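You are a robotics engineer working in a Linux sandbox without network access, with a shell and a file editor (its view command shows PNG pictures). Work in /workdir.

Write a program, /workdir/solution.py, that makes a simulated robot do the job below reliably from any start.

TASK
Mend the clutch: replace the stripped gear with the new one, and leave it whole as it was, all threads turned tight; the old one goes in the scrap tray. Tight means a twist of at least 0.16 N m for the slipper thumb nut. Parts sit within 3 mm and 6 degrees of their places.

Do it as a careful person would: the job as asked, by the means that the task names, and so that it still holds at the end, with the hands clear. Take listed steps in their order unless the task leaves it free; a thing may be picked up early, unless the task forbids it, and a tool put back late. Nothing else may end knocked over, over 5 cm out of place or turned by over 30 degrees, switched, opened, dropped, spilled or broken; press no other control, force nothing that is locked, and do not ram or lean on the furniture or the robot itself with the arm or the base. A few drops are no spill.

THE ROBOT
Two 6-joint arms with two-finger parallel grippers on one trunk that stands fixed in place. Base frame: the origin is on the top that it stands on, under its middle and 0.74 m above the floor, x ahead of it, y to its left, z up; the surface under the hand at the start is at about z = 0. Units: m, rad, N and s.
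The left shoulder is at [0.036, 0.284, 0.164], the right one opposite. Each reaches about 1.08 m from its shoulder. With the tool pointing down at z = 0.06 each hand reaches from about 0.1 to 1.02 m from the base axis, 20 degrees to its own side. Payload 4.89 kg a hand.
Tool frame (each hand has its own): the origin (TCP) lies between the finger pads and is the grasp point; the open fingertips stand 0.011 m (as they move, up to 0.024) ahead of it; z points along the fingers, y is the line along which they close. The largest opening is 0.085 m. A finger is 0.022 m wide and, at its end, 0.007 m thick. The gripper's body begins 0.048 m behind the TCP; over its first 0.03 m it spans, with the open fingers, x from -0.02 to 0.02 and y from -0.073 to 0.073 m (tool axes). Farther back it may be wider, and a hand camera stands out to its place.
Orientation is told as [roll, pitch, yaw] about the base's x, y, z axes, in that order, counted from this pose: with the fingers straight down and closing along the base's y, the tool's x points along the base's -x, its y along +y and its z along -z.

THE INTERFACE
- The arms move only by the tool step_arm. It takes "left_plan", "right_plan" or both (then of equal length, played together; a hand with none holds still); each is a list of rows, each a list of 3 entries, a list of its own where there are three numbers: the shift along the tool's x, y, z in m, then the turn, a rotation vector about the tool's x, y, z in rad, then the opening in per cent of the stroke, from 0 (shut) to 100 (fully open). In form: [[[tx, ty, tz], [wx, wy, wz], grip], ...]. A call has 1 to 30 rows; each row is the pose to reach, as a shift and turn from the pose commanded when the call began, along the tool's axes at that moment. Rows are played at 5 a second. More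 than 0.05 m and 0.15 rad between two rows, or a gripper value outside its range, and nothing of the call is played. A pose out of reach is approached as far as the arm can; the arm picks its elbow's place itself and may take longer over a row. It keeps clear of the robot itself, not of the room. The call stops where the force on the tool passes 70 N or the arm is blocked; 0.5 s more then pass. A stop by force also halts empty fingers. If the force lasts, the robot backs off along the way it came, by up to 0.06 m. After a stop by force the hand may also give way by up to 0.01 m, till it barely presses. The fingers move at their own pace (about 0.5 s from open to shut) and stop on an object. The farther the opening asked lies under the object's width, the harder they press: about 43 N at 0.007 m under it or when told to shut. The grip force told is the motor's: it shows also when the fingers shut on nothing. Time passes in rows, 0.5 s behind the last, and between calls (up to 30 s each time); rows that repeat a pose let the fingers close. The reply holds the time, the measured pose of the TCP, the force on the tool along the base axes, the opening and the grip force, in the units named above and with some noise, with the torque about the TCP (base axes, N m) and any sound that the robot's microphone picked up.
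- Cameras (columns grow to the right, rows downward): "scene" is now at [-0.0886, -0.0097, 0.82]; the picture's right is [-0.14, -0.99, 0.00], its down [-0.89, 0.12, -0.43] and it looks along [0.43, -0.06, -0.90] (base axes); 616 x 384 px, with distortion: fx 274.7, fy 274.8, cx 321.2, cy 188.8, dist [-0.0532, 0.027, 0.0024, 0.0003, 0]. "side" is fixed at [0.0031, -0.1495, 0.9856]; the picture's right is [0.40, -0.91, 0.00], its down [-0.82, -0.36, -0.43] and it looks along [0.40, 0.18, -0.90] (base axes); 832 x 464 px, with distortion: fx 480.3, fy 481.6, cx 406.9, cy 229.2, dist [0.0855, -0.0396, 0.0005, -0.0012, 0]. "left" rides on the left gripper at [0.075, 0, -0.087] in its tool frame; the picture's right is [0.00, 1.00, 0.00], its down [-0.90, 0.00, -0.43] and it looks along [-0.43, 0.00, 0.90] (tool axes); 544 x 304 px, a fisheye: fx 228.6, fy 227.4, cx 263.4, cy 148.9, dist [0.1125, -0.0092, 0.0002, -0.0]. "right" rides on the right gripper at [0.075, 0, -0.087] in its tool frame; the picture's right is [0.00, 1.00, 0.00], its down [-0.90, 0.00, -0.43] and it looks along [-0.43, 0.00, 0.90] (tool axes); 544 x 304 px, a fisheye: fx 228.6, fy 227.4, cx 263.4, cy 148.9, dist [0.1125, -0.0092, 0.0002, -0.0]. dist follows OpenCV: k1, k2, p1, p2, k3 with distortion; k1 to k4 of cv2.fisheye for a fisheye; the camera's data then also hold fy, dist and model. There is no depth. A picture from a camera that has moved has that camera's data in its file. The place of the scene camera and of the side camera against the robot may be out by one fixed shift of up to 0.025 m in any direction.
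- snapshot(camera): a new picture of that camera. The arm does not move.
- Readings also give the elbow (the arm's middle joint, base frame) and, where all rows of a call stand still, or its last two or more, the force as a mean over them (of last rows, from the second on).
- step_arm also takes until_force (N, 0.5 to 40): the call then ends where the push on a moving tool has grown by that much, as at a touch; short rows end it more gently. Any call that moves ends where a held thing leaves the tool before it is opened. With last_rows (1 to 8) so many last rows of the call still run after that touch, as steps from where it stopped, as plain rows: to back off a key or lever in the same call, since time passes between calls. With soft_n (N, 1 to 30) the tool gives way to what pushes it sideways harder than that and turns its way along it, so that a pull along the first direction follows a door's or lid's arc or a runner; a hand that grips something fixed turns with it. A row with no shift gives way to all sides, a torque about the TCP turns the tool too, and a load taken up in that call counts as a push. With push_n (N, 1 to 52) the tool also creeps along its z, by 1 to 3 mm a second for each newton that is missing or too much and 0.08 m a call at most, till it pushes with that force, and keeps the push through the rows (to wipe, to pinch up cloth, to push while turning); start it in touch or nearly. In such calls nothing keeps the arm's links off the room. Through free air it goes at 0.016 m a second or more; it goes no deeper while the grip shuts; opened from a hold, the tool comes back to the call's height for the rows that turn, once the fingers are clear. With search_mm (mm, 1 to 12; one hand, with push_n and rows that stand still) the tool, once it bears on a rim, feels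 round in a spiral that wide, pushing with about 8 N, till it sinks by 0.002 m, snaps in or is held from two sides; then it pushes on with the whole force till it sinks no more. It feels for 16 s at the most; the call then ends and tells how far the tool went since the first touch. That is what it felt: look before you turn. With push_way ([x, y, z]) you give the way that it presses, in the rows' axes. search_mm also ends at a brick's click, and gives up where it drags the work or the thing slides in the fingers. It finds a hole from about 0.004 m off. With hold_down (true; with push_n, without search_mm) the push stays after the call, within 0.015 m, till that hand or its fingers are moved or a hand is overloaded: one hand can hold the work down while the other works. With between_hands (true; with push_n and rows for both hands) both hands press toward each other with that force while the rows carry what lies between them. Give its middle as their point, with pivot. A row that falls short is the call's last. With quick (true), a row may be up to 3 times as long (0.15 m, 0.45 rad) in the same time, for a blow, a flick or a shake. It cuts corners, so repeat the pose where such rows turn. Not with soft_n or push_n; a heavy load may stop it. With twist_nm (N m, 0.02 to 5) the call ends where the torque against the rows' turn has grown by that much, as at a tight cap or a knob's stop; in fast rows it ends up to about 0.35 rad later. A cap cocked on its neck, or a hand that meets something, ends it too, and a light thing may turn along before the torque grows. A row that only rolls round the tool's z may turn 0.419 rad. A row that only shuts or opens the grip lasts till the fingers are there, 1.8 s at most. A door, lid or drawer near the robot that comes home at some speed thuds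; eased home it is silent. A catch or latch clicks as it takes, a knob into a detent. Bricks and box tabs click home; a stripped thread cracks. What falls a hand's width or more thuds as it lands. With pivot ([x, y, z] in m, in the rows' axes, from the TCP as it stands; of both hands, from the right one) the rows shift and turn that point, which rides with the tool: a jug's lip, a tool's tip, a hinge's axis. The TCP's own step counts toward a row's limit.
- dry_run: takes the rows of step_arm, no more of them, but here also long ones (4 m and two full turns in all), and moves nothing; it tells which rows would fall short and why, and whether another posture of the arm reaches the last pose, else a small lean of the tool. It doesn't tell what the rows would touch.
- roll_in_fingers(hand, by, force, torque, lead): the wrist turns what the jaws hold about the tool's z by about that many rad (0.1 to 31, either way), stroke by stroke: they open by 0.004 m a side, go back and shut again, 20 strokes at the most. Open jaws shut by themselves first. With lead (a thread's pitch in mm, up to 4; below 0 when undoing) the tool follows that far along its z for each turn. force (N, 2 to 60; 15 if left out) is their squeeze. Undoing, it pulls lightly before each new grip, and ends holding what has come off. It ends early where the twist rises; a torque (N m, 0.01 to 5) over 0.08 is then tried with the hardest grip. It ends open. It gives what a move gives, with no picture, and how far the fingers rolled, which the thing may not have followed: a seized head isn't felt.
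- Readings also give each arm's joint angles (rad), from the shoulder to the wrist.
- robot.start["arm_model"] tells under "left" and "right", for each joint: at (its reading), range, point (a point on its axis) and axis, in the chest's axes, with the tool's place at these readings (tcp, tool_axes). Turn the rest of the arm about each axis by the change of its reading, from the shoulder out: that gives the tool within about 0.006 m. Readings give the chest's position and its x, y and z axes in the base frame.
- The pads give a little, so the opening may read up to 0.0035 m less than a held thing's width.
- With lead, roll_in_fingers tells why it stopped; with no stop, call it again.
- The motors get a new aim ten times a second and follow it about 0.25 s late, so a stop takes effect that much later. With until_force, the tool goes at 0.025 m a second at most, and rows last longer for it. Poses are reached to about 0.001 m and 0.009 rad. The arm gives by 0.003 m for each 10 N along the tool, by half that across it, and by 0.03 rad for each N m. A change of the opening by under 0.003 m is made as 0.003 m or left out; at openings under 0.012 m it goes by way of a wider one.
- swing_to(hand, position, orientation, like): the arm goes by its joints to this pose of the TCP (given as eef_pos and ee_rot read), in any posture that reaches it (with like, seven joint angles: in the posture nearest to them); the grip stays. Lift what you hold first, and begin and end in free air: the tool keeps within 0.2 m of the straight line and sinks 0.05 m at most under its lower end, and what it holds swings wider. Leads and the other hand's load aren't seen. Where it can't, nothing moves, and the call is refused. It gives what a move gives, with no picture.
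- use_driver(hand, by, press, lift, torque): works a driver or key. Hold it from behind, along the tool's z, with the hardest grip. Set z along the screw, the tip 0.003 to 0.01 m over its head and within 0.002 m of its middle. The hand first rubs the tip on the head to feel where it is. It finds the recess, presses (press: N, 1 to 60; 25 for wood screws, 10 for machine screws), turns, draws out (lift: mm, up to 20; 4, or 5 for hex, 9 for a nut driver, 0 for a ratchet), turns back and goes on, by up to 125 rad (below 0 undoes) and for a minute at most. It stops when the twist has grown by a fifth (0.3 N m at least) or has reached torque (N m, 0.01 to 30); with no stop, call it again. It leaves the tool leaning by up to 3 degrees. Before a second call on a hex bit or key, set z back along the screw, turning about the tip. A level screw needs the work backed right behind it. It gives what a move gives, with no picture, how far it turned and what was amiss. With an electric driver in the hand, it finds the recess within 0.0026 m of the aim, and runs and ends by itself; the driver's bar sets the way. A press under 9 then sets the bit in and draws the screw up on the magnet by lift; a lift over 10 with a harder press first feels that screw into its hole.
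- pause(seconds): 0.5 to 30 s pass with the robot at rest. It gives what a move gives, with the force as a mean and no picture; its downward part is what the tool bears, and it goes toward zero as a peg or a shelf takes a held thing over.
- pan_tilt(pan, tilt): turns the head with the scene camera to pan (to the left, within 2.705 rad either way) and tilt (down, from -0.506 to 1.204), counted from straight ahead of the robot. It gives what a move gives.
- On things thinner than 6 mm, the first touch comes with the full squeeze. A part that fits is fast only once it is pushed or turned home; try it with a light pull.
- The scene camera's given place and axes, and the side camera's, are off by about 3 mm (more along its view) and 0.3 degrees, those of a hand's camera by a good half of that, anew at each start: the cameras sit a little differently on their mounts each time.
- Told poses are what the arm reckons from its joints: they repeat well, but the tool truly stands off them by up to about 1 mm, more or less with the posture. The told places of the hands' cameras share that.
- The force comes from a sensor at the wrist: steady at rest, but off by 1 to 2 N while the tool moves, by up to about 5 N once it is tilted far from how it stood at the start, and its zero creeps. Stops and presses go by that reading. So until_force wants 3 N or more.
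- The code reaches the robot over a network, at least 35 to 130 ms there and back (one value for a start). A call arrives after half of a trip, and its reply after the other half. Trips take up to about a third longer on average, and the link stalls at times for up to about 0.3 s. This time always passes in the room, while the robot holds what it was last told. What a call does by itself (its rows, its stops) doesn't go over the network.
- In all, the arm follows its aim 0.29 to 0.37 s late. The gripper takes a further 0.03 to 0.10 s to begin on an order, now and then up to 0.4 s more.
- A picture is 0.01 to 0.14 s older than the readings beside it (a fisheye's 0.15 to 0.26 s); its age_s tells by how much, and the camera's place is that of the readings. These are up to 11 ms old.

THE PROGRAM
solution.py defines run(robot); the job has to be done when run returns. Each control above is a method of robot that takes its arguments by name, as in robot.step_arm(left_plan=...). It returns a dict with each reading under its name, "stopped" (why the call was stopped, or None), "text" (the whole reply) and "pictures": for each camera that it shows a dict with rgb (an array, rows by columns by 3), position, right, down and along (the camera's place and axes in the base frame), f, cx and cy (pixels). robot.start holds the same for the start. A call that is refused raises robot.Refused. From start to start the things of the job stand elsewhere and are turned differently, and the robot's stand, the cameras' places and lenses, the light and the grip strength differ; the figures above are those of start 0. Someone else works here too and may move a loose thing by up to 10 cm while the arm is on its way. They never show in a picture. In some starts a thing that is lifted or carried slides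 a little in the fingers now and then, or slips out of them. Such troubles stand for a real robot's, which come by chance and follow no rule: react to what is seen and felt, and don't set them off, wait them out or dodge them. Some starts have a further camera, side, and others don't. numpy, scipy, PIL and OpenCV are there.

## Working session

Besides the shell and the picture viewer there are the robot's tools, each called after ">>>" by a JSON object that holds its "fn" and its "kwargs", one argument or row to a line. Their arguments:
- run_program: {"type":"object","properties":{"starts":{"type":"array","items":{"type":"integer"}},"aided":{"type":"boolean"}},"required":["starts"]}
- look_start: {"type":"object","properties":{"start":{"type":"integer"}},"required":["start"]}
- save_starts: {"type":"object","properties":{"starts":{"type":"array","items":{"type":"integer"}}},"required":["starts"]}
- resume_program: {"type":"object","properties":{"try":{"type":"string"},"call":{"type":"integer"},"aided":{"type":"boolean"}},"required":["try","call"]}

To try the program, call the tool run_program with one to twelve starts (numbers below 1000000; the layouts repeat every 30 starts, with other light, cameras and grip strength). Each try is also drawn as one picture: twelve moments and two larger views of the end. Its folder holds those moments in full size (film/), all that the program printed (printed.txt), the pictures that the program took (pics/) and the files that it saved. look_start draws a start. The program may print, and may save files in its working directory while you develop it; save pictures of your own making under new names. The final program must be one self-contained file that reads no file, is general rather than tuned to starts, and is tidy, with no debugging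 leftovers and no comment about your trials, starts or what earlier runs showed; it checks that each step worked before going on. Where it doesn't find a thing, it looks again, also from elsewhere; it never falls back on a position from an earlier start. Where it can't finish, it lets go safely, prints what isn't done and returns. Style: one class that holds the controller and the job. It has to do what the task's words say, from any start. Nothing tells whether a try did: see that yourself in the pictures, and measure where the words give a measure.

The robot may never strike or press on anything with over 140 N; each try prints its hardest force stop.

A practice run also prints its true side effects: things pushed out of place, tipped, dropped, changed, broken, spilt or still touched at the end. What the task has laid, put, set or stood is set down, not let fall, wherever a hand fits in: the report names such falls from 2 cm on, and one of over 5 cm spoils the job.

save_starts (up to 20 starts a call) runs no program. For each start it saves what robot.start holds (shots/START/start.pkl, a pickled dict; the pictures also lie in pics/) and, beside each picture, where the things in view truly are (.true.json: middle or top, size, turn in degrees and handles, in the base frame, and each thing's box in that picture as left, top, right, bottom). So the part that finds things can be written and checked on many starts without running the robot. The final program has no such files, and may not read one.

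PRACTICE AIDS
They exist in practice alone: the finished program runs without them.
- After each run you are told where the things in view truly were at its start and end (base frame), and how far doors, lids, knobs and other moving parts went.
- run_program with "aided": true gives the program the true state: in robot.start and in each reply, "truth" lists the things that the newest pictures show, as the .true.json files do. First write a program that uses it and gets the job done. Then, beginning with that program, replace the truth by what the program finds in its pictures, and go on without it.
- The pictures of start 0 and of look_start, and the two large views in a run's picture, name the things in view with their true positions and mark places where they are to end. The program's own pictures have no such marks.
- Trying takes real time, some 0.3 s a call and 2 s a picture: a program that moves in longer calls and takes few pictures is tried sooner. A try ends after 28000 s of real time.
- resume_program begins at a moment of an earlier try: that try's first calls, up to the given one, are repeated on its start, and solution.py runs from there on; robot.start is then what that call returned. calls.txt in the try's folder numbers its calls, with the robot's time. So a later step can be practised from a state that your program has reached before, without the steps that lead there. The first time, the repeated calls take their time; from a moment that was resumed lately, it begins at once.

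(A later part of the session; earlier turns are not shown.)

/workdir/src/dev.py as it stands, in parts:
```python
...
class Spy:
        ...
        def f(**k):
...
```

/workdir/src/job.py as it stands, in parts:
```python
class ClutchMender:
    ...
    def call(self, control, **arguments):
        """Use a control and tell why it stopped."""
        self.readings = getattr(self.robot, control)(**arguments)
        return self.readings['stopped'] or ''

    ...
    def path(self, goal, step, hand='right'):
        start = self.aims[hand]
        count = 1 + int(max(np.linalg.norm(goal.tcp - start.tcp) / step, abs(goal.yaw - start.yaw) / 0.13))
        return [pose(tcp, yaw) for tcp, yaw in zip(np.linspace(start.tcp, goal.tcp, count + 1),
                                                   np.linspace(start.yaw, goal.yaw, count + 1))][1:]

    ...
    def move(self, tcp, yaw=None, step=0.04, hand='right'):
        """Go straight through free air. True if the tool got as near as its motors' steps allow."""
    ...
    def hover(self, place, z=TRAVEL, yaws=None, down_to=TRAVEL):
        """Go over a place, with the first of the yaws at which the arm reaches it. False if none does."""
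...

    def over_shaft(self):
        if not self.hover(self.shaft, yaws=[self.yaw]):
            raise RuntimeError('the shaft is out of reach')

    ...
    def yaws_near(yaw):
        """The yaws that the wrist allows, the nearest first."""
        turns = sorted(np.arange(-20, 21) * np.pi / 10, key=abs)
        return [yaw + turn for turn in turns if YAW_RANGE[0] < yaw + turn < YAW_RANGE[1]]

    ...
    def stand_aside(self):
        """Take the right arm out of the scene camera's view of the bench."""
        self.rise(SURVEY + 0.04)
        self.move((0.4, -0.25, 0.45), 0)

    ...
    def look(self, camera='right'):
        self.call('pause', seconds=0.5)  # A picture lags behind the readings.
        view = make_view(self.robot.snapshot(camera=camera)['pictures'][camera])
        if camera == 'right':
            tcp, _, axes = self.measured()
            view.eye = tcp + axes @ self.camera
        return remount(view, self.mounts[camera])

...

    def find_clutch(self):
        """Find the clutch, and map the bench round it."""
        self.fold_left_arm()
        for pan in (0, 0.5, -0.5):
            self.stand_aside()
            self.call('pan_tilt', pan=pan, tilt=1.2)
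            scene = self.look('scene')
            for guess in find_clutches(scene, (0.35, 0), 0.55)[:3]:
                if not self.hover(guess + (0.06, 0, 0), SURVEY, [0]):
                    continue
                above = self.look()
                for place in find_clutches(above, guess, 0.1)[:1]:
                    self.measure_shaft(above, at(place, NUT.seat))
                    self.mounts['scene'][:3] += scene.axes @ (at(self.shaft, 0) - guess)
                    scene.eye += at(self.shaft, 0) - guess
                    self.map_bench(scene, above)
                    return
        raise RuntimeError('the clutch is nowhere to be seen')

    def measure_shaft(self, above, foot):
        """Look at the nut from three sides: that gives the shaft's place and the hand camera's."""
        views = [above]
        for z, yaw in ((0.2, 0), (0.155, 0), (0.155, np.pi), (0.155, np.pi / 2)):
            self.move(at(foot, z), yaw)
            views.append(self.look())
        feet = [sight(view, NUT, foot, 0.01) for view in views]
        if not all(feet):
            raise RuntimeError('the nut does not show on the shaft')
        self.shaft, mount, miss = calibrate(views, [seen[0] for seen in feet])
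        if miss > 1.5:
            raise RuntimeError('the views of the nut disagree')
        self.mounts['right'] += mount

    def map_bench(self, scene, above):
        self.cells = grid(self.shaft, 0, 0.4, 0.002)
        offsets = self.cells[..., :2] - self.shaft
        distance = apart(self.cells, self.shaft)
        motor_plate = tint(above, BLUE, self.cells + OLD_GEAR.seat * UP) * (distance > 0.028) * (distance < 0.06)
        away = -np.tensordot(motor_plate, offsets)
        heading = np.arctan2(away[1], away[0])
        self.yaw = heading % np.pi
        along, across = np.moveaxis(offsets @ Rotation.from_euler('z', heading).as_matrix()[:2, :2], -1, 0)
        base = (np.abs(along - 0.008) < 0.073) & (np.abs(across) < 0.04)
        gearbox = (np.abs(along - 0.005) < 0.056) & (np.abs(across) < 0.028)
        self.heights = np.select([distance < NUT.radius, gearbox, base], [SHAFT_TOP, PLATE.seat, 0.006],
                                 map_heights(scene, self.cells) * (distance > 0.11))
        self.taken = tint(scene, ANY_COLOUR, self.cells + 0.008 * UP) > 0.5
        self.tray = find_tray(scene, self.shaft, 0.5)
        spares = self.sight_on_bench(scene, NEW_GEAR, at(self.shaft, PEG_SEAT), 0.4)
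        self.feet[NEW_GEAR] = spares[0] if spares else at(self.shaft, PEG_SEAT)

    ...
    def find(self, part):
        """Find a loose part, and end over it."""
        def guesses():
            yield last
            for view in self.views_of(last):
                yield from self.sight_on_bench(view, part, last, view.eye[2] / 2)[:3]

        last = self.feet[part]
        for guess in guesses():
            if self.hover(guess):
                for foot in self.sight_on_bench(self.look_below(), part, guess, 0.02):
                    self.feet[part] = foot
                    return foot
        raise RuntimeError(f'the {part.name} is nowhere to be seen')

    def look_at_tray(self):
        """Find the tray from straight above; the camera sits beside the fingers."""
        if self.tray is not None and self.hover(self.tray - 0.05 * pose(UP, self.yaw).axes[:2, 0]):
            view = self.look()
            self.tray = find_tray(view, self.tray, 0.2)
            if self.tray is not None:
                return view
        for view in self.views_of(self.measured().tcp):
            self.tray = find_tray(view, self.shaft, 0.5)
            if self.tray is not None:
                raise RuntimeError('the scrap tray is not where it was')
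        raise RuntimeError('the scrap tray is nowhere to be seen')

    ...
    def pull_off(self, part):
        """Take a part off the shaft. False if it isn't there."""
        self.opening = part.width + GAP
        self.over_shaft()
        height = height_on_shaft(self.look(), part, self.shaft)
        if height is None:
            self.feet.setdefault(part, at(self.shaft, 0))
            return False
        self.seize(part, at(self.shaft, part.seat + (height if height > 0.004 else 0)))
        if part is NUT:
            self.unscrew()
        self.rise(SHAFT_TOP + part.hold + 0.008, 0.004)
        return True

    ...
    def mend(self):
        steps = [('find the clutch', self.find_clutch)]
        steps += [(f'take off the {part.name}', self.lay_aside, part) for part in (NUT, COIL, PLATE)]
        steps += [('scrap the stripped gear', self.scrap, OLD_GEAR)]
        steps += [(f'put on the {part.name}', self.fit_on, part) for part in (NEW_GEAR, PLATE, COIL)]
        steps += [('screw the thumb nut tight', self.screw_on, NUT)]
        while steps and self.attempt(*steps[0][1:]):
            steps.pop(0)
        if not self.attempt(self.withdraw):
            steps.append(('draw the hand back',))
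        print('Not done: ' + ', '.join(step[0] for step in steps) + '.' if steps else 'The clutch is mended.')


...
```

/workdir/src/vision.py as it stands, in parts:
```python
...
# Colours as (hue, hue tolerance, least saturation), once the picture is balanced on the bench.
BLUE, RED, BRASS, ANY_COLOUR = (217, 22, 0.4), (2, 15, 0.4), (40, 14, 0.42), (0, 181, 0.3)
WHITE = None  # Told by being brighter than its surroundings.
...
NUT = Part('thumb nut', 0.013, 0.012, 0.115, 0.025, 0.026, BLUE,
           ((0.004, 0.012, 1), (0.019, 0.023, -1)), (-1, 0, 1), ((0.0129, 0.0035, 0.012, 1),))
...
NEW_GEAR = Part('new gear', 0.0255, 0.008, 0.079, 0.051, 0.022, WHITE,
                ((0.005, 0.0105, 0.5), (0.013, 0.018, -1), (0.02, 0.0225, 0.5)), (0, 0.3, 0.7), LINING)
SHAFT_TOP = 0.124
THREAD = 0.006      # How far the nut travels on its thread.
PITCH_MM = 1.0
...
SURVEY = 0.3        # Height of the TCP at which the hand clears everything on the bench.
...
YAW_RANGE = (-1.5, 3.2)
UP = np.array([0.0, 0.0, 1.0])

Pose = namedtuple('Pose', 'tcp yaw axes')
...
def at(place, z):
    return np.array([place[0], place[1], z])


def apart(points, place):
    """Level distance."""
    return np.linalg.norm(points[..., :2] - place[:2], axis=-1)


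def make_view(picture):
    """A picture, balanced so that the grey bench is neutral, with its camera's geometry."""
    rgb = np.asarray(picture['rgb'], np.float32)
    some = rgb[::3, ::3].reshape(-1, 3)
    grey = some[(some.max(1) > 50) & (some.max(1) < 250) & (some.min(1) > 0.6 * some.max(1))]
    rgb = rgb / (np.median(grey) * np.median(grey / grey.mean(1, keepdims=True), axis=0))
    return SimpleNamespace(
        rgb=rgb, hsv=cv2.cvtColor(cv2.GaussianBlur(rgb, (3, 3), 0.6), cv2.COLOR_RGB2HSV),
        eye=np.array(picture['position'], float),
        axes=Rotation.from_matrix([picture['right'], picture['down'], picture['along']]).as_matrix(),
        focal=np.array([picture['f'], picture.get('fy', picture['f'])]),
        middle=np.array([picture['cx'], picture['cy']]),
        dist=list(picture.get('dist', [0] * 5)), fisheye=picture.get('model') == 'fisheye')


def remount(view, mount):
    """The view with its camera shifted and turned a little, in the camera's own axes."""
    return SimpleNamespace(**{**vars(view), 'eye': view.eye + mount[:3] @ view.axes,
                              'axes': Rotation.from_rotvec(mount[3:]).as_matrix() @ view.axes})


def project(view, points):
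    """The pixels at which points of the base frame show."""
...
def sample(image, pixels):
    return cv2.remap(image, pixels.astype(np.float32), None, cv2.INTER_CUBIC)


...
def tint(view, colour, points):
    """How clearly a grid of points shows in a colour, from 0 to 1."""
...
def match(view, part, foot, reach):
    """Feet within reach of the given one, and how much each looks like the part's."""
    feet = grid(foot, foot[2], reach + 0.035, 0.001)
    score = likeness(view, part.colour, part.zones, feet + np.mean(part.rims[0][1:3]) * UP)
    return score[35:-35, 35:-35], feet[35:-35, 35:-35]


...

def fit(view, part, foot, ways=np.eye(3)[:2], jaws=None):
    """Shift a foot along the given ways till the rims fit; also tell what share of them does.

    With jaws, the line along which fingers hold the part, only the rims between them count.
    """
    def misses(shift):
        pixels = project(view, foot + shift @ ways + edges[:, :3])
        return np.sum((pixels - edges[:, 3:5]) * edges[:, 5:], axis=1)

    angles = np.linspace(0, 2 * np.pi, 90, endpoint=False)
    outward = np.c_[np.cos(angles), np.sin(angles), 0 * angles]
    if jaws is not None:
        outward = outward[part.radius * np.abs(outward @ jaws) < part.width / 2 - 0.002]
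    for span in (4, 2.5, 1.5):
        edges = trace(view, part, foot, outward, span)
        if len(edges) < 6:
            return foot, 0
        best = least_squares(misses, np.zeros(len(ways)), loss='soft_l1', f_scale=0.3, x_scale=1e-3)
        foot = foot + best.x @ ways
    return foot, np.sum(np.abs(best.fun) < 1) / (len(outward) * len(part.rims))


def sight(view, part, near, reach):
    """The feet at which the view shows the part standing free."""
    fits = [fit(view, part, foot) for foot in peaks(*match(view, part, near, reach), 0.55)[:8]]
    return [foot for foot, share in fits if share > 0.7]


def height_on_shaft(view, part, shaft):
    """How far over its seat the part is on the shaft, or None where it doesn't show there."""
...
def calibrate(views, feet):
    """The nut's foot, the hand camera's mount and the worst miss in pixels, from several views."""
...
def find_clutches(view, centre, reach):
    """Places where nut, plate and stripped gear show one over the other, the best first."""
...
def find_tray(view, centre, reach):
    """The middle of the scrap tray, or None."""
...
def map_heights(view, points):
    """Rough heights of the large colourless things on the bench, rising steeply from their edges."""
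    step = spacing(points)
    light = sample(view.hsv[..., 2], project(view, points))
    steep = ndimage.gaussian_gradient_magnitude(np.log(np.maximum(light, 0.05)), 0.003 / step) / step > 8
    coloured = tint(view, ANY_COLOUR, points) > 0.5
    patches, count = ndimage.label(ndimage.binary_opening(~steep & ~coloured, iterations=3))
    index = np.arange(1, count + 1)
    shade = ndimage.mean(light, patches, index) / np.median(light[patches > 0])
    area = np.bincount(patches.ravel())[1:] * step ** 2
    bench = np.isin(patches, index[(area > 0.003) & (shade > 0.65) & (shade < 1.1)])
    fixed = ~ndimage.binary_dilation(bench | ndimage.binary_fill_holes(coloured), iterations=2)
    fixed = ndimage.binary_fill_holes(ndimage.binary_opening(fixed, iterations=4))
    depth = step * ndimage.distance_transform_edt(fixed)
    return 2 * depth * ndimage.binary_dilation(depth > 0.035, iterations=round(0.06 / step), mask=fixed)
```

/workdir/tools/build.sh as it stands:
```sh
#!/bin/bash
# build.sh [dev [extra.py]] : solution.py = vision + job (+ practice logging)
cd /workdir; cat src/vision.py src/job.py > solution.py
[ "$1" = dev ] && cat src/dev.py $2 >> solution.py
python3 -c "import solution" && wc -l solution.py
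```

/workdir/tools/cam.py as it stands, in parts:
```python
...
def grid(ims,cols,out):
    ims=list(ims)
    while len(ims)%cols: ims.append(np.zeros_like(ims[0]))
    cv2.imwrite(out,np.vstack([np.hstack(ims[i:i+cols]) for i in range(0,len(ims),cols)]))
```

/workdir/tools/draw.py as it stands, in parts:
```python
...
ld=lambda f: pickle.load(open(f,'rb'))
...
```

View /tmp/a.png

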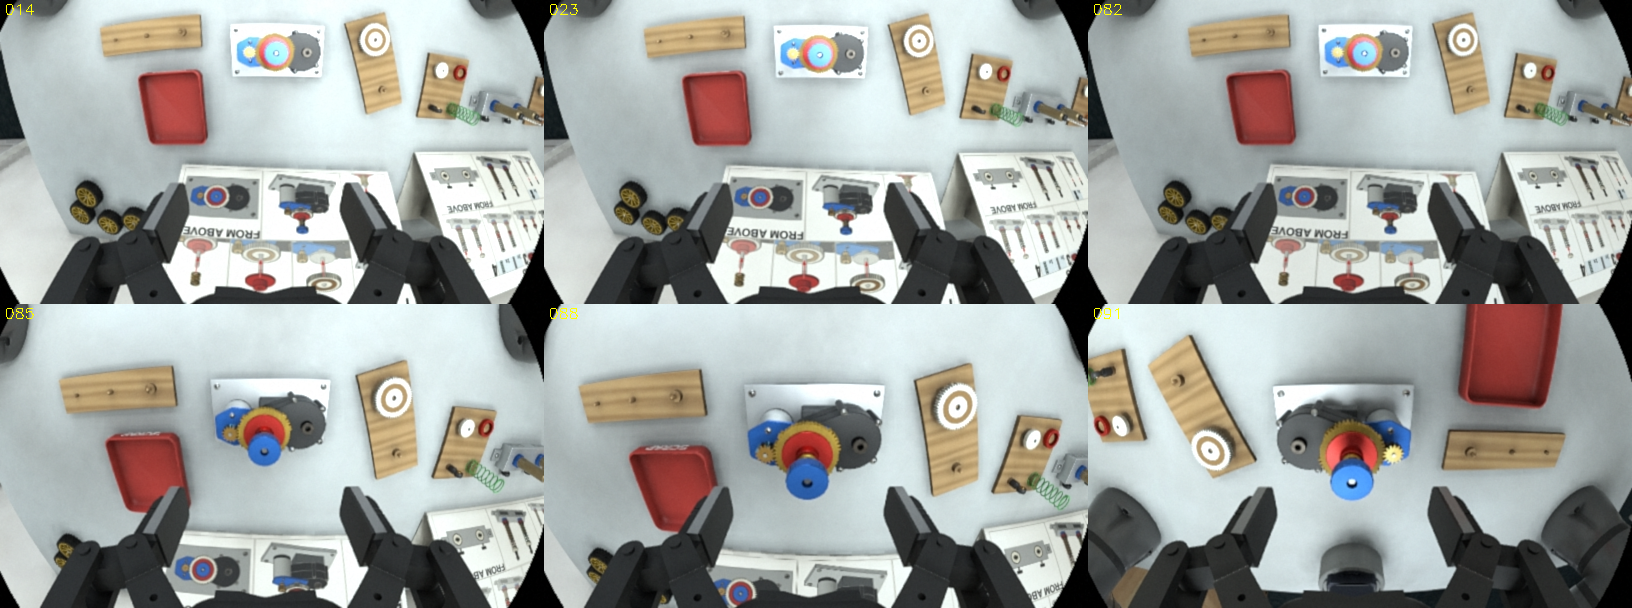

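```bash
cd /workdir && cp -r src src_v1 && python3 - <<'EOF'
import re
s=open('src/vision.py').read()
s=s.replace("""BLUE, RED, BRASS, ANY_COLOUR = (217, 22, 0.4), (2, 15, 0.4), (40, 14, 0.42), (0, 181, 0.3)""",
"""BLUE, RED, BRASS, ANY_COLOUR = (207, 32, 0.4), (2, 15, 0.4), (44, 18, 0.42), (0, 181, 0.3)""")
s=s.replace("""    rgb = rgb / (np.median(grey) * np.median(grey / grey.mean(1, keepdims=True), axis=0))
    return SimpleNamespace(
        rgb=rgb, hsv=cv2.cvtColor(cv2.GaussianBlur(rgb, (3, 3), 0.6), cv2.COLOR_RGB2HSV),
        eye=np.array(picture['position'], float),
""","""    bench = np.median(grey) * np.median(grey / grey.mean(1, keepdims=True), axis=0)
    rgb = np.minimum(rgb / bench, 255 / bench.max())
    hsv = cv2.cvtColor(cv2.GaussianBlur(rgb, (3, 3), 0.6), cv2.COLOR_RGB2HSV)
    hsv[..., 1] *= np.maximum(hsv[..., 2] / 0.7, 1)  # Glare makes a colour pale.
    return SimpleNamespace(
        rgb=rgb, hsv=hsv, eye=np.array(picture['position'], float),
""")
open('src/vision.py','w').write(s)
EOF
cat > tools/t8.py <<'EOF'
import sys; sys.path.insert(0,'tools')
from draw import *
np.set_printoptions(precision=1)
def mv(x):
    v=make_view(x['pic']); R=Rotation.from_euler('xyz',x['last']['right_ee_rot']).as_matrix()*(-1,1,-1); v.eye=x['last']['right_eef_pos']+R@[.075,0,-.087]; return v
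if __name__=='__main__':
  for d in sorted(glob.glob('runs/01[67]*')):
    F=sorted(glob.glob(d+'/*.pkl'))
    F=F[13:18] if d.endswith('17') else F[1:6]
    D=[ld(f) for f in F]; V=[mv(x) for x in D]; S=at(D[0]['truth']['stripped gear']['centre'],.115)
    fits=[fit(v,NUT,fit(v,NUT,S)[0],np.eye(3)) for v in V]
    s,m,res=calibrate(V,[f[0] for f in fits])
    after=[fit(remount(v,m),NUT,at(s,.115),np.eye(3)) for v in V]
    print(d[5:],(s-S[:2])*1e3,m[:3]*1e3,np.degrees(m[3:]),round(res,2),'dz',np.array([f[0][2]-.115 for f in fits])*1e3,'after',np.array([f[0][2]-.115 for f in after])*1e3,[round(float(fit(remount(v,m),NUT,at(s,.115))[1]),2) for v in V[::2]], round(float(match(V[0],NUT,S,.01)[0].max()),2), len(find_clutches(V[0],S,.1)))
EOF
python3 tools/t8.py
```

```text
016_start14 [ 0.4 -0.4] [-0.7  1.8 -0.4] [ 0.  -0.1 -0.1] 0.31 dz [ 3.2 -1.6 -1.6 -2.7  0.4] after [ 4.2 -0.5 -0.5 -1.6  1.5] [1.0, 1.0, 0.94] 0.99 1
016_start18 [-0.1 -0.4] [-0.   1.8  0.1] [ 0.  -0.1 -0.1] 0.23 dz [ 1.6 -2.  -1.9 -1.7 -0.2] after [ 2.3 -1.2 -1.1 -1.   0.6] [1.0, 1.0, 0.97] 0.98 1
016_start19 [-0.5  0.2] [ 1.9  1.6 -2.1] [-0.  -0.1 -0.1] 0.13 dz [-0.6 -3.3 -3.  -0.9 -1.6] after [ 2.  -0.8 -0.5  1.7  0.9] [1.0, 1.0, 1.0] 0.87 1
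016_start2 [-0.1  0. ] [-0.1  0.4 -2.3] [-0.1 -0.1 -0.1] 0.3 dz [-0.8 -3.9 -3.7 -3.8 -1.9] after [ 1.5 -1.7 -1.6 -1.7  0.3] [1.0, 1.0, 1.0] 0.95 1
017_start17 [0.1 0.1] [-0.5  0.1 -1.6] [-0.  -0.1 -0. ] 0.23 dz [ 2.4 -3.7 -2.9 -2.3 -0.9] after [ 3.8 -2.3 -1.4 -0.9  0.5] [1.0, 1.0, 1.0] 0.97 1
017_start20 [-0.4  0.1] [-1.7  0.8 -1.2] [-0.   0.1  0. ] 0.12 dz [ 1.1 -3.9 -3.5 -3.1 -1.4] after [ 2.6 -2.5 -2.1 -1.6  0. ] [1.0, 1.0, 1.0] 1.0 1
017_start21 [0.3 0.4] [-0.1 -0.4 -0.4] [-0.  -0.1 -0.1] 0.34 dz [ 3.2 -0.9 -1.1 -1.6  1.3] after [ 3.4 -0.7 -1.  -1.4  1.5] [1.0, 1.0, 0.97] 0.96 1
017_start22 [-0.1 -0.2] [-0.5  1.1 -2.5] [-0.1 -0.2 -0.1] 0.26 dz [ 0.4 -4.5 -4.6 -4.8 -2.3] after [ 3.2 -1.8 -2.  -2.1  0.3] [1.0, 1.0, 1.0] 0.99 1
017_start23 [-0.4  0.3] [ 1.2  0.6 -0.1] [-0.  -0.1 -0.1] 0.17 dz [ 1.5 -0.7 -1.  -0.9  1.1] after [ 1.9 -0.3 -0.6 -0.6  1.4] [1.0, 1.0, 0.99] 0.91 1
017_start24 [-0.2 -0. ] [ 0.8 -0.6 -1.4] [-0.  -0.2 -0.2] 0.35 dz [ 3.1 -1.9 -2.3 -2.1  0.2] after [ 4.2 -1.  -1.4 -1.2  1.2] [1.0, 1.0, 1.0] 1.0 1
017_start25 [ 0.8 -0.3] [ 0.7  1.4 -6.3] [-0.2 -0.2 -0.2] 0.15 dz [-4.8 -7.7 -6.9 -7.1 -5.9] after [ 1.5 -1.6 -0.9 -1.2  0. ] [1.0, 1.0, 1.0] 0.87 1
017_start26 [-0.6  0.2] [0.4 0.3 1.3] [ 0.   0.1 -0. ] 0.21 dz [ 3.1 -0.2  0.   0.3  1.5] after [ 2.1 -1.2 -1.  -0.7  0.5] [1.0, 1.0, 1.0] 0.93 1
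017_start27 [-0.8 -0. ] [-0.6  0.1 -2.3] [-0.1 -0.1 -0. ] 0.21 dz [ 1.8 -5.5 -4.8 -2.8 -1.2] after [ 3.9 -3.5 -2.8 -0.8  0.8] [1.0, 1.0, 1.0] 1.01 1
017_start28 [ 0.1 -0. ] [ 0.8 -0.3 -3.9] [-0.1 -0.   0. ] 0.23 dz [-1.7 -5.5 -5.1 -5.4 -3.2] after [ 1.7 -2.2 -1.8 -2.2  0. ] [1.0, 1.0, 1.0] 0.9 1
017_start29 [ 0.  -0.6] [0.8 1.3 1.7] [ 0.1 -0.2 -0.1] 0.13 dz [ 3.1 -0.3 -0.   0.5  0.9] after [ 2.1 -1.1 -0.9 -0.4  0. ] [1.0, 1.0, 1.0] 0.97 1
017_start40 [-0.   0.5] [ 0.6  1.  -4. ] [-0.1 -0.1  0.1] 0.31 dz [ 1.2 -6.  -5.1 -5.2 -2.6] after [ 5.2 -2.  -1.2 -1.3  1.3] [1.0, 1.0, 0.99] 0.98 1
```

```bash
cd /workdir && diff src_v1/vision.py src/vision.py; diff src_v1/job.py src/job.py; ls runs | tail -3; python3 tools/t6.py
```

```text
17c17
< BLUE, RED, BRASS, ANY_COLOUR = (217, 22, 0.4), (2, 15, 0.4), (40, 14, 0.42), (0, 181, 0.3)
---
> BLUE, RED, BRASS, ANY_COLOUR = (207, 32, 0.4), (2, 15, 0.4), (44, 18, 0.42), (0, 181, 0.3)
72c72,75
<     rgb = rgb / (np.median(grey) * np.median(grey / grey.mean(1, keepdims=True), axis=0))
---
>     bench = np.median(grey) * np.median(grey / grey.mean(1, keepdims=True), axis=0)
>     rgb = np.minimum(rgb / bench, 255 / bench.max())
>     hsv = cv2.cvtColor(cv2.GaussianBlur(rgb, (3, 3), 0.6), cv2.COLOR_RGB2HSV)
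>     hsv[..., 1] *= np.maximum(hsv[..., 2] / 0.7, 1)  # Glare makes a colour pale.
74,75c77
<         rgb=rgb, hsv=cv2.cvtColor(cv2.GaussianBlur(rgb, (3, 3), 0.6), cv2.COLOR_RGB2HSV),
<         eye=np.array(picture['position'], float),
---
>         rgb=rgb, hsv=hsv, eye=np.array(picture['position'], float),
017_start28
017_start29
017_start40
S err                  17 [-0.31 -0.07  0.39] [-0.57  0.01  0.23] [0.12 0.28 0.7 ]
loose coil hi          18 [0.83 0.95 0.99] [0.91 1.   1.  ] [0.   1.   1.41] [0.13 0.72 1.66] [0.5  0.68 0.72] [0.26 0.46 0.5 ]
loose coil lo          18 [0. 1. 1.] [0. 1. 1.] [2.   3.16 4.47] [0.12 0.5  3.13] [0.5  0.79 0.99] [0.24 0.3  1.  ]
loose new hi           16 [1. 1. 1.] [1. 1. 1.] [0.   0.   1.41] [0.15 0.52 0.92] [0.27 0.34 0.59] [0.19 0.28 0.46]
loose new lo           16 [1. 1. 1.] [1. 1. 1.] [0.   0.   1.41] [0.19 0.5  0.91] [0.34 0.36 0.47] [0.16 0.24 0.34]
loose nut hi           16 [1. 1. 1.] [0.97 1.   1.  ] [1.   2.24 4.  ] [0.06 0.7  2.09] [0.36 0.52 0.96] [0.27 0.38 0.52]
loose nut lo           16 [1. 1. 1.] [0.87 0.92 0.99] [2.24 3.38 4.12] [0.1  0.58 1.18] [0.   0.   0.36] [0.   0.   0.21]
loose plate hi         17 [1. 1. 1.] [1. 1. 1.] [1.   2.   2.83] [0.13 0.75 1.37] [0.19 0.22 0.45] [0.13 0.14 0.27]
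loose plate lo         17 [0.32 1.   1.  ] [0.14 1.   1.  ] [1.   2.   5.39] [0.06 0.49 4.91] [0.12 0.22 0.26] [0.07 0.12 0.18]
shaft coil False       32 [-0.22 -0.17 -0.08] [0.  0.  0.3] [-3.21  0.    9.04] [0.11 0.19 0.27]
shaft coil True        16 [0.39 0.43 0.5 ] [0.42 0.62 0.69] [-4.28 -2.16 -0.58] [0.39 0.43 0.5 ]
shaft new False        65 [-0.15 -0.    0.09] [0.04 0.28 0.82] [-5.65  0.68  8.75] [0.33 0.45 0.6 ]
shaft nut False        48 [0. 0. 0.] [0.   0.09 0.22] [-6.39 -2.34  5.71] [0. 0. 0.]
shaft nut True         17 [1. 1. 1.] [0.88 0.99 1.  ] [-0.25  0.29  1.29] [1. 1. 1.]
shaft plate False      16 [-0.  0.  0.] [0.   0.   0.29] [ 0.    0.   10.61] [0. 0. 0.]
shaft plate True       16 [0.93 0.94 0.95] [0.76 0.94 0.96] [-0.58  0.47  1.5 ] [0.93 0.94 0.95]
shaft stripped True    16 [0.84 0.87 0.89] [0.69 0.89 0.92] [-0.88 -0.19  0.71] [0.84 0.87 0.89]
```

```bash
cd /workdir && cat tools/t4.py; echo ------; cat tools/t5.py; echo -----; cat tools/t3.py
```

```text
import sys,glob,pickle,time; sys.path.insert(0,'src')
from vision import *
np.set_printoptions(precision=2,suppress=True,linewidth=220,sign=' ',floatmode='fixed')
ld=lambda f: pickle.load(open(f,'rb'))
for i,d in enumerate(sorted(glob.glob('runs/01[45]*'))):
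    if d.endswith('t2'): continue
    D=[ld(f) for f in glob.glob(d+'/*overview.pkl')+sorted(glob.glob(d+'/*cal.pkl'))]
    if i==0: print({k:v for k,v in D[-1]['pic'].items() if k!='rgb'},D[-1]['last']['right_eef_pos'],D[-1]['last']['right_ee_rot'])
    S=np.array(D[1]['truth']['stripped gear']['centre'][:2]); V=[make_view(x['pic']) for x in D]
    s,m,res=calibrate(V,[fit(v,NUT,np.r_[S,.115])[0] for v in V])
    r=[(fit(remount(v,m),NUT,np.r_[S,.115])[0][:2]-s)*1e3 for v in V]
    out=[]
    for tag,P in (('stripped_held',OLD_GEAR),('stripped_over',OLD_GEAR),('new_held',NEW_GEAR),('new_over',NEW_GEAR),('new_tip',NEW_GEAR)):
        x=ld(glob.glob(d+f'/*{tag}.pkl')[0]); tcp=np.array(x['last']['right_eef_pos']); Rz=Rotation.from_euler('xyz',x['last']['right_ee_rot']).as_matrix()
        out.append((Rz.T@(fit(remount(make_view(x['pic']),m),P,tcp-P.hold*UP)[0]-tcp))[1]*1e3)
    x=ld(glob.glob(d+'/*nut_grip.pkl')[0]); x=ld(sorted(glob.glob(d+'/*nut_grip.pkl'))[0])
    print(d[9:].ljust(8),*r,'inhand y',np.array(out),'nutgrip dx',round((x['last']['right_eef_pos'][0]-s[0])*1e3,2),'Fx',x['last']['right_ft_force'][0])
------
import sys,glob,pickle,time; sys.path.insert(0,'src')
from vision import *
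np.set_printoptions(precision=2,suppress=True,linewidth=220,sign=' ',floatmode='fixed')
ld=lambda f: pickle.load(open(f,'rb'))
for i,d in enumerate(['runs/014_start1','runs/014_start9','runs/015_start8']):
    for f in sorted(glob.glob(d+'/*.pkl')):
        if not any(t in f for t in ('cal','overview','new_held','stripped_over')): continue
        x=ld(f); tcp=np.array(x['last']['right_eef_pos']); R=Rotation.from_euler('xyz',x['last']['right_ee_rot']).as_matrix()@np.diag([-1,1,-1]); v=make_view(x['pic'])
        e=v.eye-tcp-R@[.075,0,-.087]
        print(f[9:-4].ljust(26),'base',e*1e3,'tool',R.T@e*1e3,Rotation.from_matrix(v.axes@R).as_rotvec()*1e3,x['last']['right_ee_rot'])
-----
import sys,glob,pickle,time; sys.path.insert(0,'src'); sys.path.insert(0,'tools')
from vision import *
import cam
np.set_printoptions(precision=2,suppress=True,linewidth=200)
ld=lambda f: pickle.load(open(f,'rb'))
def two(score,pts,T):
    d=np.linalg.norm(pts[...,:2]-T[:2],axis=-1); k=np.unravel_index(np.where(d<.03,score,-9).argmax(),d.shape)
    return f'{score[k]:.2f}/{score[d>.03].max():.2f} e{d[k]*1e3:4.1f}'
ims=[]
for d in sorted(glob.glob('runs/01[45]*')):
    x=ld(glob.glob(d+'/*scene.pkl')[0]); T=ld(sorted(glob.glob(d+'/*cal.pkl'))[-1])['truth']; v=make_view(x['pic'])
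    S=np.array(T['stripped gear']['centre']); G=np.array(T['new gear']['centre']); tr=np.array(T['scrap tray']['centre'])
    o=make_view(ld(glob.glob(d+'/*overview.pkl')[0])['pic'])
    t0=time.time()
    t=find_tray(v,(.3,0),.5)
    p=grid(S,.075,.06,.002); off=(p-S)[...,:2]; w=tint(o,BLUE,p)*(np.linalg.norm(off,axis=-1)>.028); m=(off*w[...,None]).sum((0,1))/w.sum()
    print(d[5:].ljust(12),'clutch',two(*clutch_score(v,(.3,0),.5),S),'ov',two(*clutch_score(o,S,.1),S),'gear',two(*match(v,NEW_GEAR,np.r_[S[:2],.016],.4),G),'tray',(t-tr[:2])*1e3,'motor',m*1e3,round(time.time()-t0,1))
    P=grid(S,0,.4,.002); h,b=map_heights(v,P); im=np.clip(sample(v.rgb,project(v,P))*150,0,255); im[b]=im[b]*[.6,1,.6]; im[h>0]=im[h>0]*.4+np.c_[h[h>0]*500,0*h[h>0],150+0*h[h>0]]
    ims.append(np.uint8(np.clip(im,0,255))[::-1,::-1,::-1])
cam.grid(ims[:16],4,'view/a.png')
```

```bash
cd /workdir && cat > tools/t9.py <<'EOF'
import sys; sys.path.insert(0,'tools')
from draw import *
import cam
np.set_printoptions(precision=0)
ims=[]
for d in sorted(glob.glob('runs/01[4567]*')):
    F=sorted(glob.glob(d+'/*.pkl')); x=ld((glob.glob(d+'/*scene.pkl') or F)[0]); T=ld(F[4])['truth']; v=make_view(x['pic'])
    S=np.array(T['stripped gear']['centre']); G=np.array(T['new gear']['centre']); tr=np.array(T['scrap tray']['centre'])
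    c=find_clutches(v,(.35,0),.55); v.eye+=at(S,0)-c[0]
    t=find_tray(v,S,.5); P=grid(S,0,.4,.002); h=map_heights(v,P)*(apart(P,S)>.11); tk=tint(v,ANY_COLOUR,P+.008*UP)>.5
    g=sight(v,NEW_GEAR,at(S,.016),.4)
    print(d[5:],len(c),(c[0]-S)[:2]*1e3,'tray',(t-tr[:2])*1e3,'gear',len(g),(g[0]-G)[:2]*1e3 if g else None,end=' | ')
    im=np.clip(sample(v.rgb,project(v,P))*150,0,255); im[tk]=im[tk]*[.4,1,.4]+[0,60,0]; im[h>0]=im[h>0]*.4+np.c_[h[h>0]*500,0*h[h>0],150+0*h[h>0]]
    ims.append(cv2.resize(np.uint8(np.clip(im,0,255))[::-1,::-1,::-1],(220,220),interpolation=cv2.INTER_AREA))
cam.grid(ims[:32],8,'/tmp/a.png')
EOF
python3 tools/t9.py
```

```text
014_start1 1 [18.  0.] tray [ 2. -0.] gear 2 [-1. -0.] | 014_start10 1 [  2. -12.] tray [ 2. -3.] gear 2 [-2.  1.] | 014_start13 1 [-12.   4.] tray [1. 1.] gear 2 [-0.  1.] | 014_start18 1 [-14.   2.] tray [-0. -1.] gear 2 [-2.  1.] | 014_start19 1 [ 4. 18.] tray [-0.  1.] gear 2 [-0.  2.] | 014_start9 1 [ 2. 20.] tray [ 1. -1.] gear 2 [1. 2.] | 015_start11 1 [16. 12.] tray [-0.  1.] gear 2 [-0.  1.] | 015_start12 1 [ 2. 16.] tray [ 2. -2.] gear 2 [2. 2.] | 015_start14 1 [  0. -10.] tray [ 1. -0.] gear 2 [1. 2.] | 015_start15 1 [-10.  16.] tray [-2. -1.] gear 2 [-1.  1.] | 015_start16 1 [-14.  -4.] tray [ 1. -0.] gear 2 [0. 1.] | 015_start2 1 [-10.  12.] tray [2. 1.] gear 2 [0. 2.] | 015_start3 1 [-10.  -2.] tray [-1.  0.] gear 2 [-0.  1.] | 015_start4 1 [ 10. -10.] tray [-2. -1.] gear 2 [-0.  2.] | 015_start5 1 [ -6. -12.] tray [ 1. -2.] gear 2 [0. 0.] | 015_start6 1 [-4. -6.] tray [-1.  0.] gear 2 [-1.  1.] | 015_start7 1 [18. -4.] tray [-1.  0.] gear 2 [-1.  2.] | 015_start8 1 [ 8. -4.] tray [0. 1.] gear 2 [-0.  1.] | 016_start14 1 [  0. -10.] tray [-0. -0.] gear 2 [1. 2.] | 016_start18 1 [-14.   2.] tray [-0. -1.] gear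 2 [-2.  1.] | 016_start19 1 [ 4. 18.] tray [-1.  0.] gear 2 [-1.  2.] | 016_start2 1 [-8. 12.] tray [-2.  1.] gear 2 [-2.  2.] | 017_start17 1 [  8. -14.] tray [-1. -1.] gear 2 [1. 1.] | 017_start20 1 [  0. -16.] tray [ 2. -2.] gear 2 [ 0. -1.] | 017_start21 1 [-12.  12.] tray [ 1. -1.] gear 2 [-0.  0.] | 017_start22 1 [ -6. -10.] tray [-1.  3.] gear 2 [-1.  1.] | 017_start23 1 [ 4. 16.] tray [-1. -1.] gear 2 [-1. -0.] | 017_start24 1 [ 12. -12.] tray [-0. -2.] gear 2 [-2.  2.] | 017_start25 1 [ 8. 16.] tray [-1. -1.] gear 2 [-0.  3.] | 017_start26 1 [8. 8.] tray [-0.  2.] gear 2 [-2.  1.] | 017_start27 1 [-12. -14.] tray [ 1. -1.] gear 2 [1. 0.] | 017_start28 1 [18. 12.] tray [-1.  1.] gear 2 [2. 1.] | 017_start29 1 [-20.   0.] tray [-1.  1.] gear 2 [-0.  2.] | 017_start40 1 [ 14. -10.] tray [ 0. -2.] gear 2 [-2. -1.] | 
```

View /tmp/a.png

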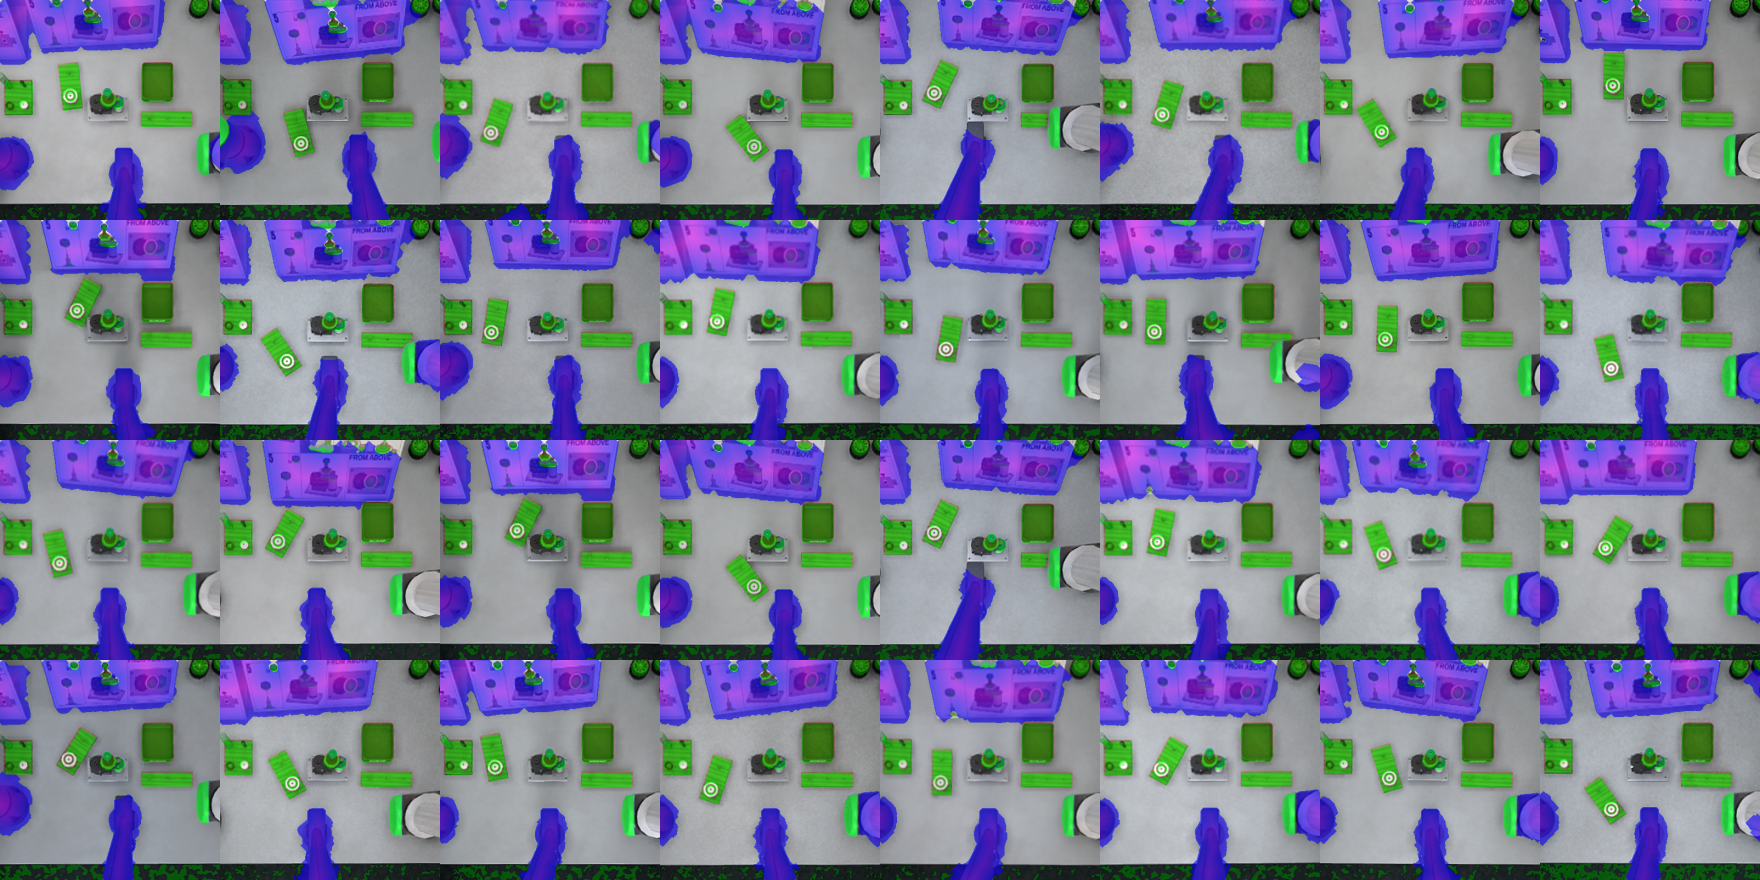

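```bash
cd /workdir && python3 - <<'EOF'
s=open('src/vision.py').read()
def rep(a,b):
    global s
    assert s.count(a)==1,(s.count(a),a)
    s=s.replace(a,b)
rep("""    fixed = ndimage.binary_fill_holes(ndimage.binary_opening(fixed, iterations=4))
""","""    fixed = ~ndimage.binary_propagation(bench, mask=~ndimage.binary_opening(fixed, iterations=4))
""")
rep("""UP = np.array([0.0, 0.0, 1.0])
""","""LEVEL, UP = np.eye(3)[:2], np.eye(3)[2]
""")
rep("ways=np.eye(3)[:2], jaws=None","ways=LEVEL, jaws=None")
rep("""def sight(view, part, near, reach):
    \"\"\"The feet at which the view shows the part standing free.\"\"\"
    fits = [fit(view, part, foot) for""","""def sight(view, part, near, reach, ways=LEVEL):
    \"\"\"The feet at which the view shows the part standing free.\"\"\"
    fits = [fit(view, part, foot, ways) for""")
open('src/vision.py','w').write(s)

s=open('src/job.py').read()
a=s.index("    def find_clutch(self):"); b=s.index("        away = -np.tensordot")
s=s[:a]+'''    def find_clutch(self):
        """Find the clutch, and map the bench round it."""
        for pan, yaw in ((0, 0), (0.5, np.pi / 2), (-0.5, np.pi)):
            self.stand_aside()
            self.call('pan_tilt', pan=pan, tilt=1.2)
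            scene = self.look('scene')
            for guess in find_clutches(scene, (0.35, 0), 0.55)[:3]:
                if not self.hover(guess, SURVEY, [yaw]):
                    continue
                above = self.look()
                for place in find_clutches(above, guess, 0.1)[:1]:
                    sides = self.measure_shaft(above, at(place, NUT.seat))
                    self.mounts['scene'][:3] += scene.axes @ (at(self.shaft, 0) - guess)
                    scene.eye += at(self.shaft, 0) - guess
                    self.map_bench(scene, sides)
                    return
        raise RuntimeError('the clutch is nowhere to be seen')

    def measure_shaft(self, above, foot):
        """Views of the nut from three sides, which give the shaft's place and the hand camera's."""
        views = [above]
        for z, yaw in ((0.2, 0), (0.155, 0), (0.155, np.pi), (0.155, np.pi / 2)):
            self.move(at(foot, z), yaw)
            views.append(self.look())
        sightings = [(view, seen) for view in views for seen in sight(view, NUT, foot, 0.01, np.eye(3))[:1]]
        if len(sightings) < 4:
            raise RuntimeError('the nut does not show on the shaft')
        self.shaft, mount, miss = calibrate(*zip(*sightings))
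        if miss > 1.5:
            raise RuntimeError('the views of the nut disagree')
        self.mounts['right'] += mount
        return [remount(view, mount) for view in views[2:]]

    def map_bench(self, scene, sides):
        self.cells = grid(self.shaft, 0, 0.4, 0.002)
        offsets = self.cells[..., :2] - self.shaft
        distance = apart(self.cells, self.shaft)
        motor_plate = np.min([tint(view, BLUE, self.cells + MOTOR_PLATE * UP) for view in sides[:2]], axis=0)
        motor_plate *= (distance > 0.028) & (distance < 0.06)
'''+s[b:]
rep("""            if self.hover(guess):
                for foot""","""            if self.hover(guess, yaws=self.yaws_near(self.aims['right'].yaw)):
                for foot""")
rep("""    def over_shaft(self):
        if not self.hover(self.shaft, yaws=[self.yaw]):""","""    def over_shaft(self, yaw=None):
        if not self.hover(self.shaft, yaws=[self.yaw if yaw is None else yaw]):""")
rep('''    def look_at_tray(self):''','''    def look_at_shaft(self, part):
        """How far over its seat the part is, or None if it shows on the shaft from no side."""
        for yaw in (self.yaw, 0, np.pi):
            self.over_shaft(yaw)
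            height = height_on_shaft(self.look(), part, self.shaft)
            if height is not None:
                break
        self.over_shaft()
        return height

    def look_at_tray(self):''')
rep("""        self.over_shaft()
        height = height_on_shaft(self.look(), part, self.shaft)
        if height is None:
            self.feet""","""        height = self.look_at_shaft(part)
        if height is None:
            self.feet""")
rep("""        self.over_shaft()
        height = height_on_shaft(self.look(), part, self.shaft)
        if height is None or""","""        height = self.look_at_shaft(part)
        if height is None or""")
rep("""        self.over_shaft()
        height = height_on_shaft(self.look(), nut, self.shaft)
""","""        height = self.look_at_shaft(nut)
""")
rep("""        steps = [('find the clutch', self.find_clutch)]""","""        steps = [('make room', self.fold_left_arm), ('find the clutch', self.find_clutch)]""")
open('src/job.py','w').write(s)
s=open('src/vision.py').read()
rep("""THREAD = 0.006 ""","""MOTOR_PLATE = 0.076
THREAD = 0.006 """)
open('src/vision.py','w').write(s)
EOF
cat > /tmp/t.py <<'EOF'
import sys; sys.path.insert(0,'tools')
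from t8 import *
for d in sorted(glob.glob('runs/01[67]*')):
    F=sorted(glob.glob(d+'/*.pkl')); F=F[13:18] if d.endswith('17') else F[1:6]
    D=[ld(f) for f in F]; V=[mv(x) for x in D]; S=at(D[0]['truth']['stripped gear']['centre'],.115)
    s,m,res=calibrate(V,[sight(v,NUT,S,.01,np.eye(3))[0] for v in V]); V=[remount(v,m) for v in V]
    C=grid(s,0,.1,.002); off=C[...,:2]-s; di=apart(C,s); out=[]
    for z in (.072,.076,.079):
        mp=np.min([tint(v,BLUE,C+z*UP) for v in V[2:4]],0)*((di>.028)&(di<.06)); a=-np.tensordot(mp,off); out.append((round(np.degrees(np.arctan2(a[1],a[0]))),int(mp.sum())))
    print(d[5:],out,D[0]['truth']['stripped gear']['yaw'],end=' | ')
EOF
python3 /tmp/t.py; tools/build.sh dev; grep -n -B6 -A8 "left the tool" runs/017_start28/log.txt | cut -c1-220
```

```text
016_start14 [(85, 32), (86, 21), (82, 24)] -90.0 | 016_start18 [(87, 32), (88, 20), (84, 23)] -90.0 | 016_start19 [(88, 36), (87, 23), (87, 28)] -90.0 | 016_start2 [(88, 30), (90, 19), (87, 20)] -90.0 | 017_start17 [(88, 27), (89, 19), (85, 19)] -90.0 | 017_start20 [(86, 27), (86, 20), (83, 21)] -90.0 | 017_start21 [(88, 28), (90, 18), (90, 18)] -90.0 | 017_start22 [(87, 30), (87, 19), (85, 20)] -90.0 | 017_start23 [(87, 34), (87, 22), (86, 22)] -90.0 | 017_start24 [(87, 30), (89, 19), (87, 20)] -90.0 | 017_start25 [(89, 34), (89, 22), (89, 23)] -90.0 | 017_start26 [(86, 31), (86, 23), (85, 22)] -90.0 | 017_start27 [(86, 26), (86, 18), (84, 18)] -90.0 | 017_start28 [(88, 30), (88, 20), (87, 19)] -90.0 | 017_start29 [(86, 35), (87, 23), (84, 24)] -90.0 | 017_start40 [(88, 32), (89, 20), (88, 21)] -90.0 | 816 solution.py
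25-53 sight view thumb nut [0.3262 0.0619 0.    ] 0.0200 -> [[0.3268 0.0618 0.    ]] 
26-53 find thumb nut -> [0.3268 0.0618 0.    ] 
27-57 height_on_shaft view coil [0.2402 0.    ] -> 0 
28-59 lower 0.1260 -> False | tcp [0.2404, 0.0003, 0.1259] F [1.5, 0.0, 0.2] w 0.03
29-60 seize coil [0.2402 0.     0.099 ] -> None | tcp [0.2404, 0.0004, 0.1257] F [1.3, 0.1, 0.9] w 0.0147 in_hand [0.0004 0.     0.0267] [([0.24, 0.0, 0.107], -90.0, 0)]
30-61 free_yaws coil [ 0.3442 -0.002   0.    ] -> [2.581  2.8952 2.2669 1.6386] 
31:    64 step_arm heard: thud | stopped in row 9 (right hand): the held thing left the tool; the commanded pose is now the measured one t 274.9
32-    64 INHAND slipper coil [ 0.2  0.2 19.1  0. ] -> [127.7  -4.8 164.7  40. ] t 274.9
33-Trouble: the coil slipped out of the fingers.
34-    65 MOVED slipper coil [0.455, -0.065, 0.015] -> [0.453, -0.065, 0.014] 14.0 27 t 274.9 hand [0.344, -0.0017, 0.1797]
35-    66 MOVED slipper coil [0.453, -0.065, 0.014] -> [0.452, -0.075, 0.008] 72.0 0 t 277.5 hand [0.2402, 0.0002, 0.1802]
36-68 height_on_shaft view coil [0.2402 0.    ] -> None 
37-72 sight view coil [ 0.3444 -0.0019  0.    ] 0.0200 -> [] 
38-76 sight view coil [ 0.3444 -0.0019  0.    ] 0.1352 -> [[ 0.4526 -0.0755  0.    ]] 
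39-80 sight view coil [ 0.4526 -0.0755  0.    ] 0.0200 -> [[ 0.4526 -0.0759  0.    ]] 
```

```bash
cd /workdir && sed -i 's/np.min(\[tint(v,BLUE,C+z\*UP) for v in V\[2:4\]\],0)/np.median([tint(v,BLUE,C+z*UP) for v in V[2:]],0)/; s/(.072,.076,.079)/(.066,.072)/' /tmp/t.py && python3 /tmp/t.py
```

```text
016_start14 [(89, 176), (88, 156)] -90.0 | 016_start18 [(89, 176), (89, 155)] -90.0 | 016_start19 [(89, 179), (89, 157)] -90.0 | 016_start2 [(89, 176), (90, 153)] -90.0 | 017_start17 [(90, 174), (90, 152)] -90.0 | 017_start20 [(89, 170), (88, 153)] -90.0 | 017_start21 [(89, 176), (89, 151)] -90.0 | 017_start22 [(89, 169), (88, 151)] -90.0 | 017_start23 [(89, 179), (89, 154)] -90.0 | 017_start24 [(89, 172), (89, 153)] -90.0 | 017_start25 [(89, 177), (90, 154)] -90.0 | 017_start26 [(89, 175), (89, 154)] -90.0 | 017_start27 [(88, 168), (87, 149)] -90.0 | 017_start28 [(89, 172), (89, 153)] -90.0 | 017_start29 [(88, 179), (88, 158)] -90.0 | 017_start40 [(89, 177), (89, 156)] -90.0 | 
```

```bash
cd /workdir && sed -i 's/motor_plate = np.min(\[tint(view, BLUE, self.cells + MOTOR_PLATE \* UP) for view in sides\[:2\]\], axis=0)/motor_plate = np.median([tint(view, BLUE, self.cells + MOTOR_PLATE * UP) for view in sides], axis=0)/' src/job.py && sed -i 's/^MOTOR_PLATE = 0.076/MOTOR_PLATE = 0.07  # Height of the blue plate under the pinion./' src/vision.py && tools/build.sh dev
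```

```text
816 solution.py
```

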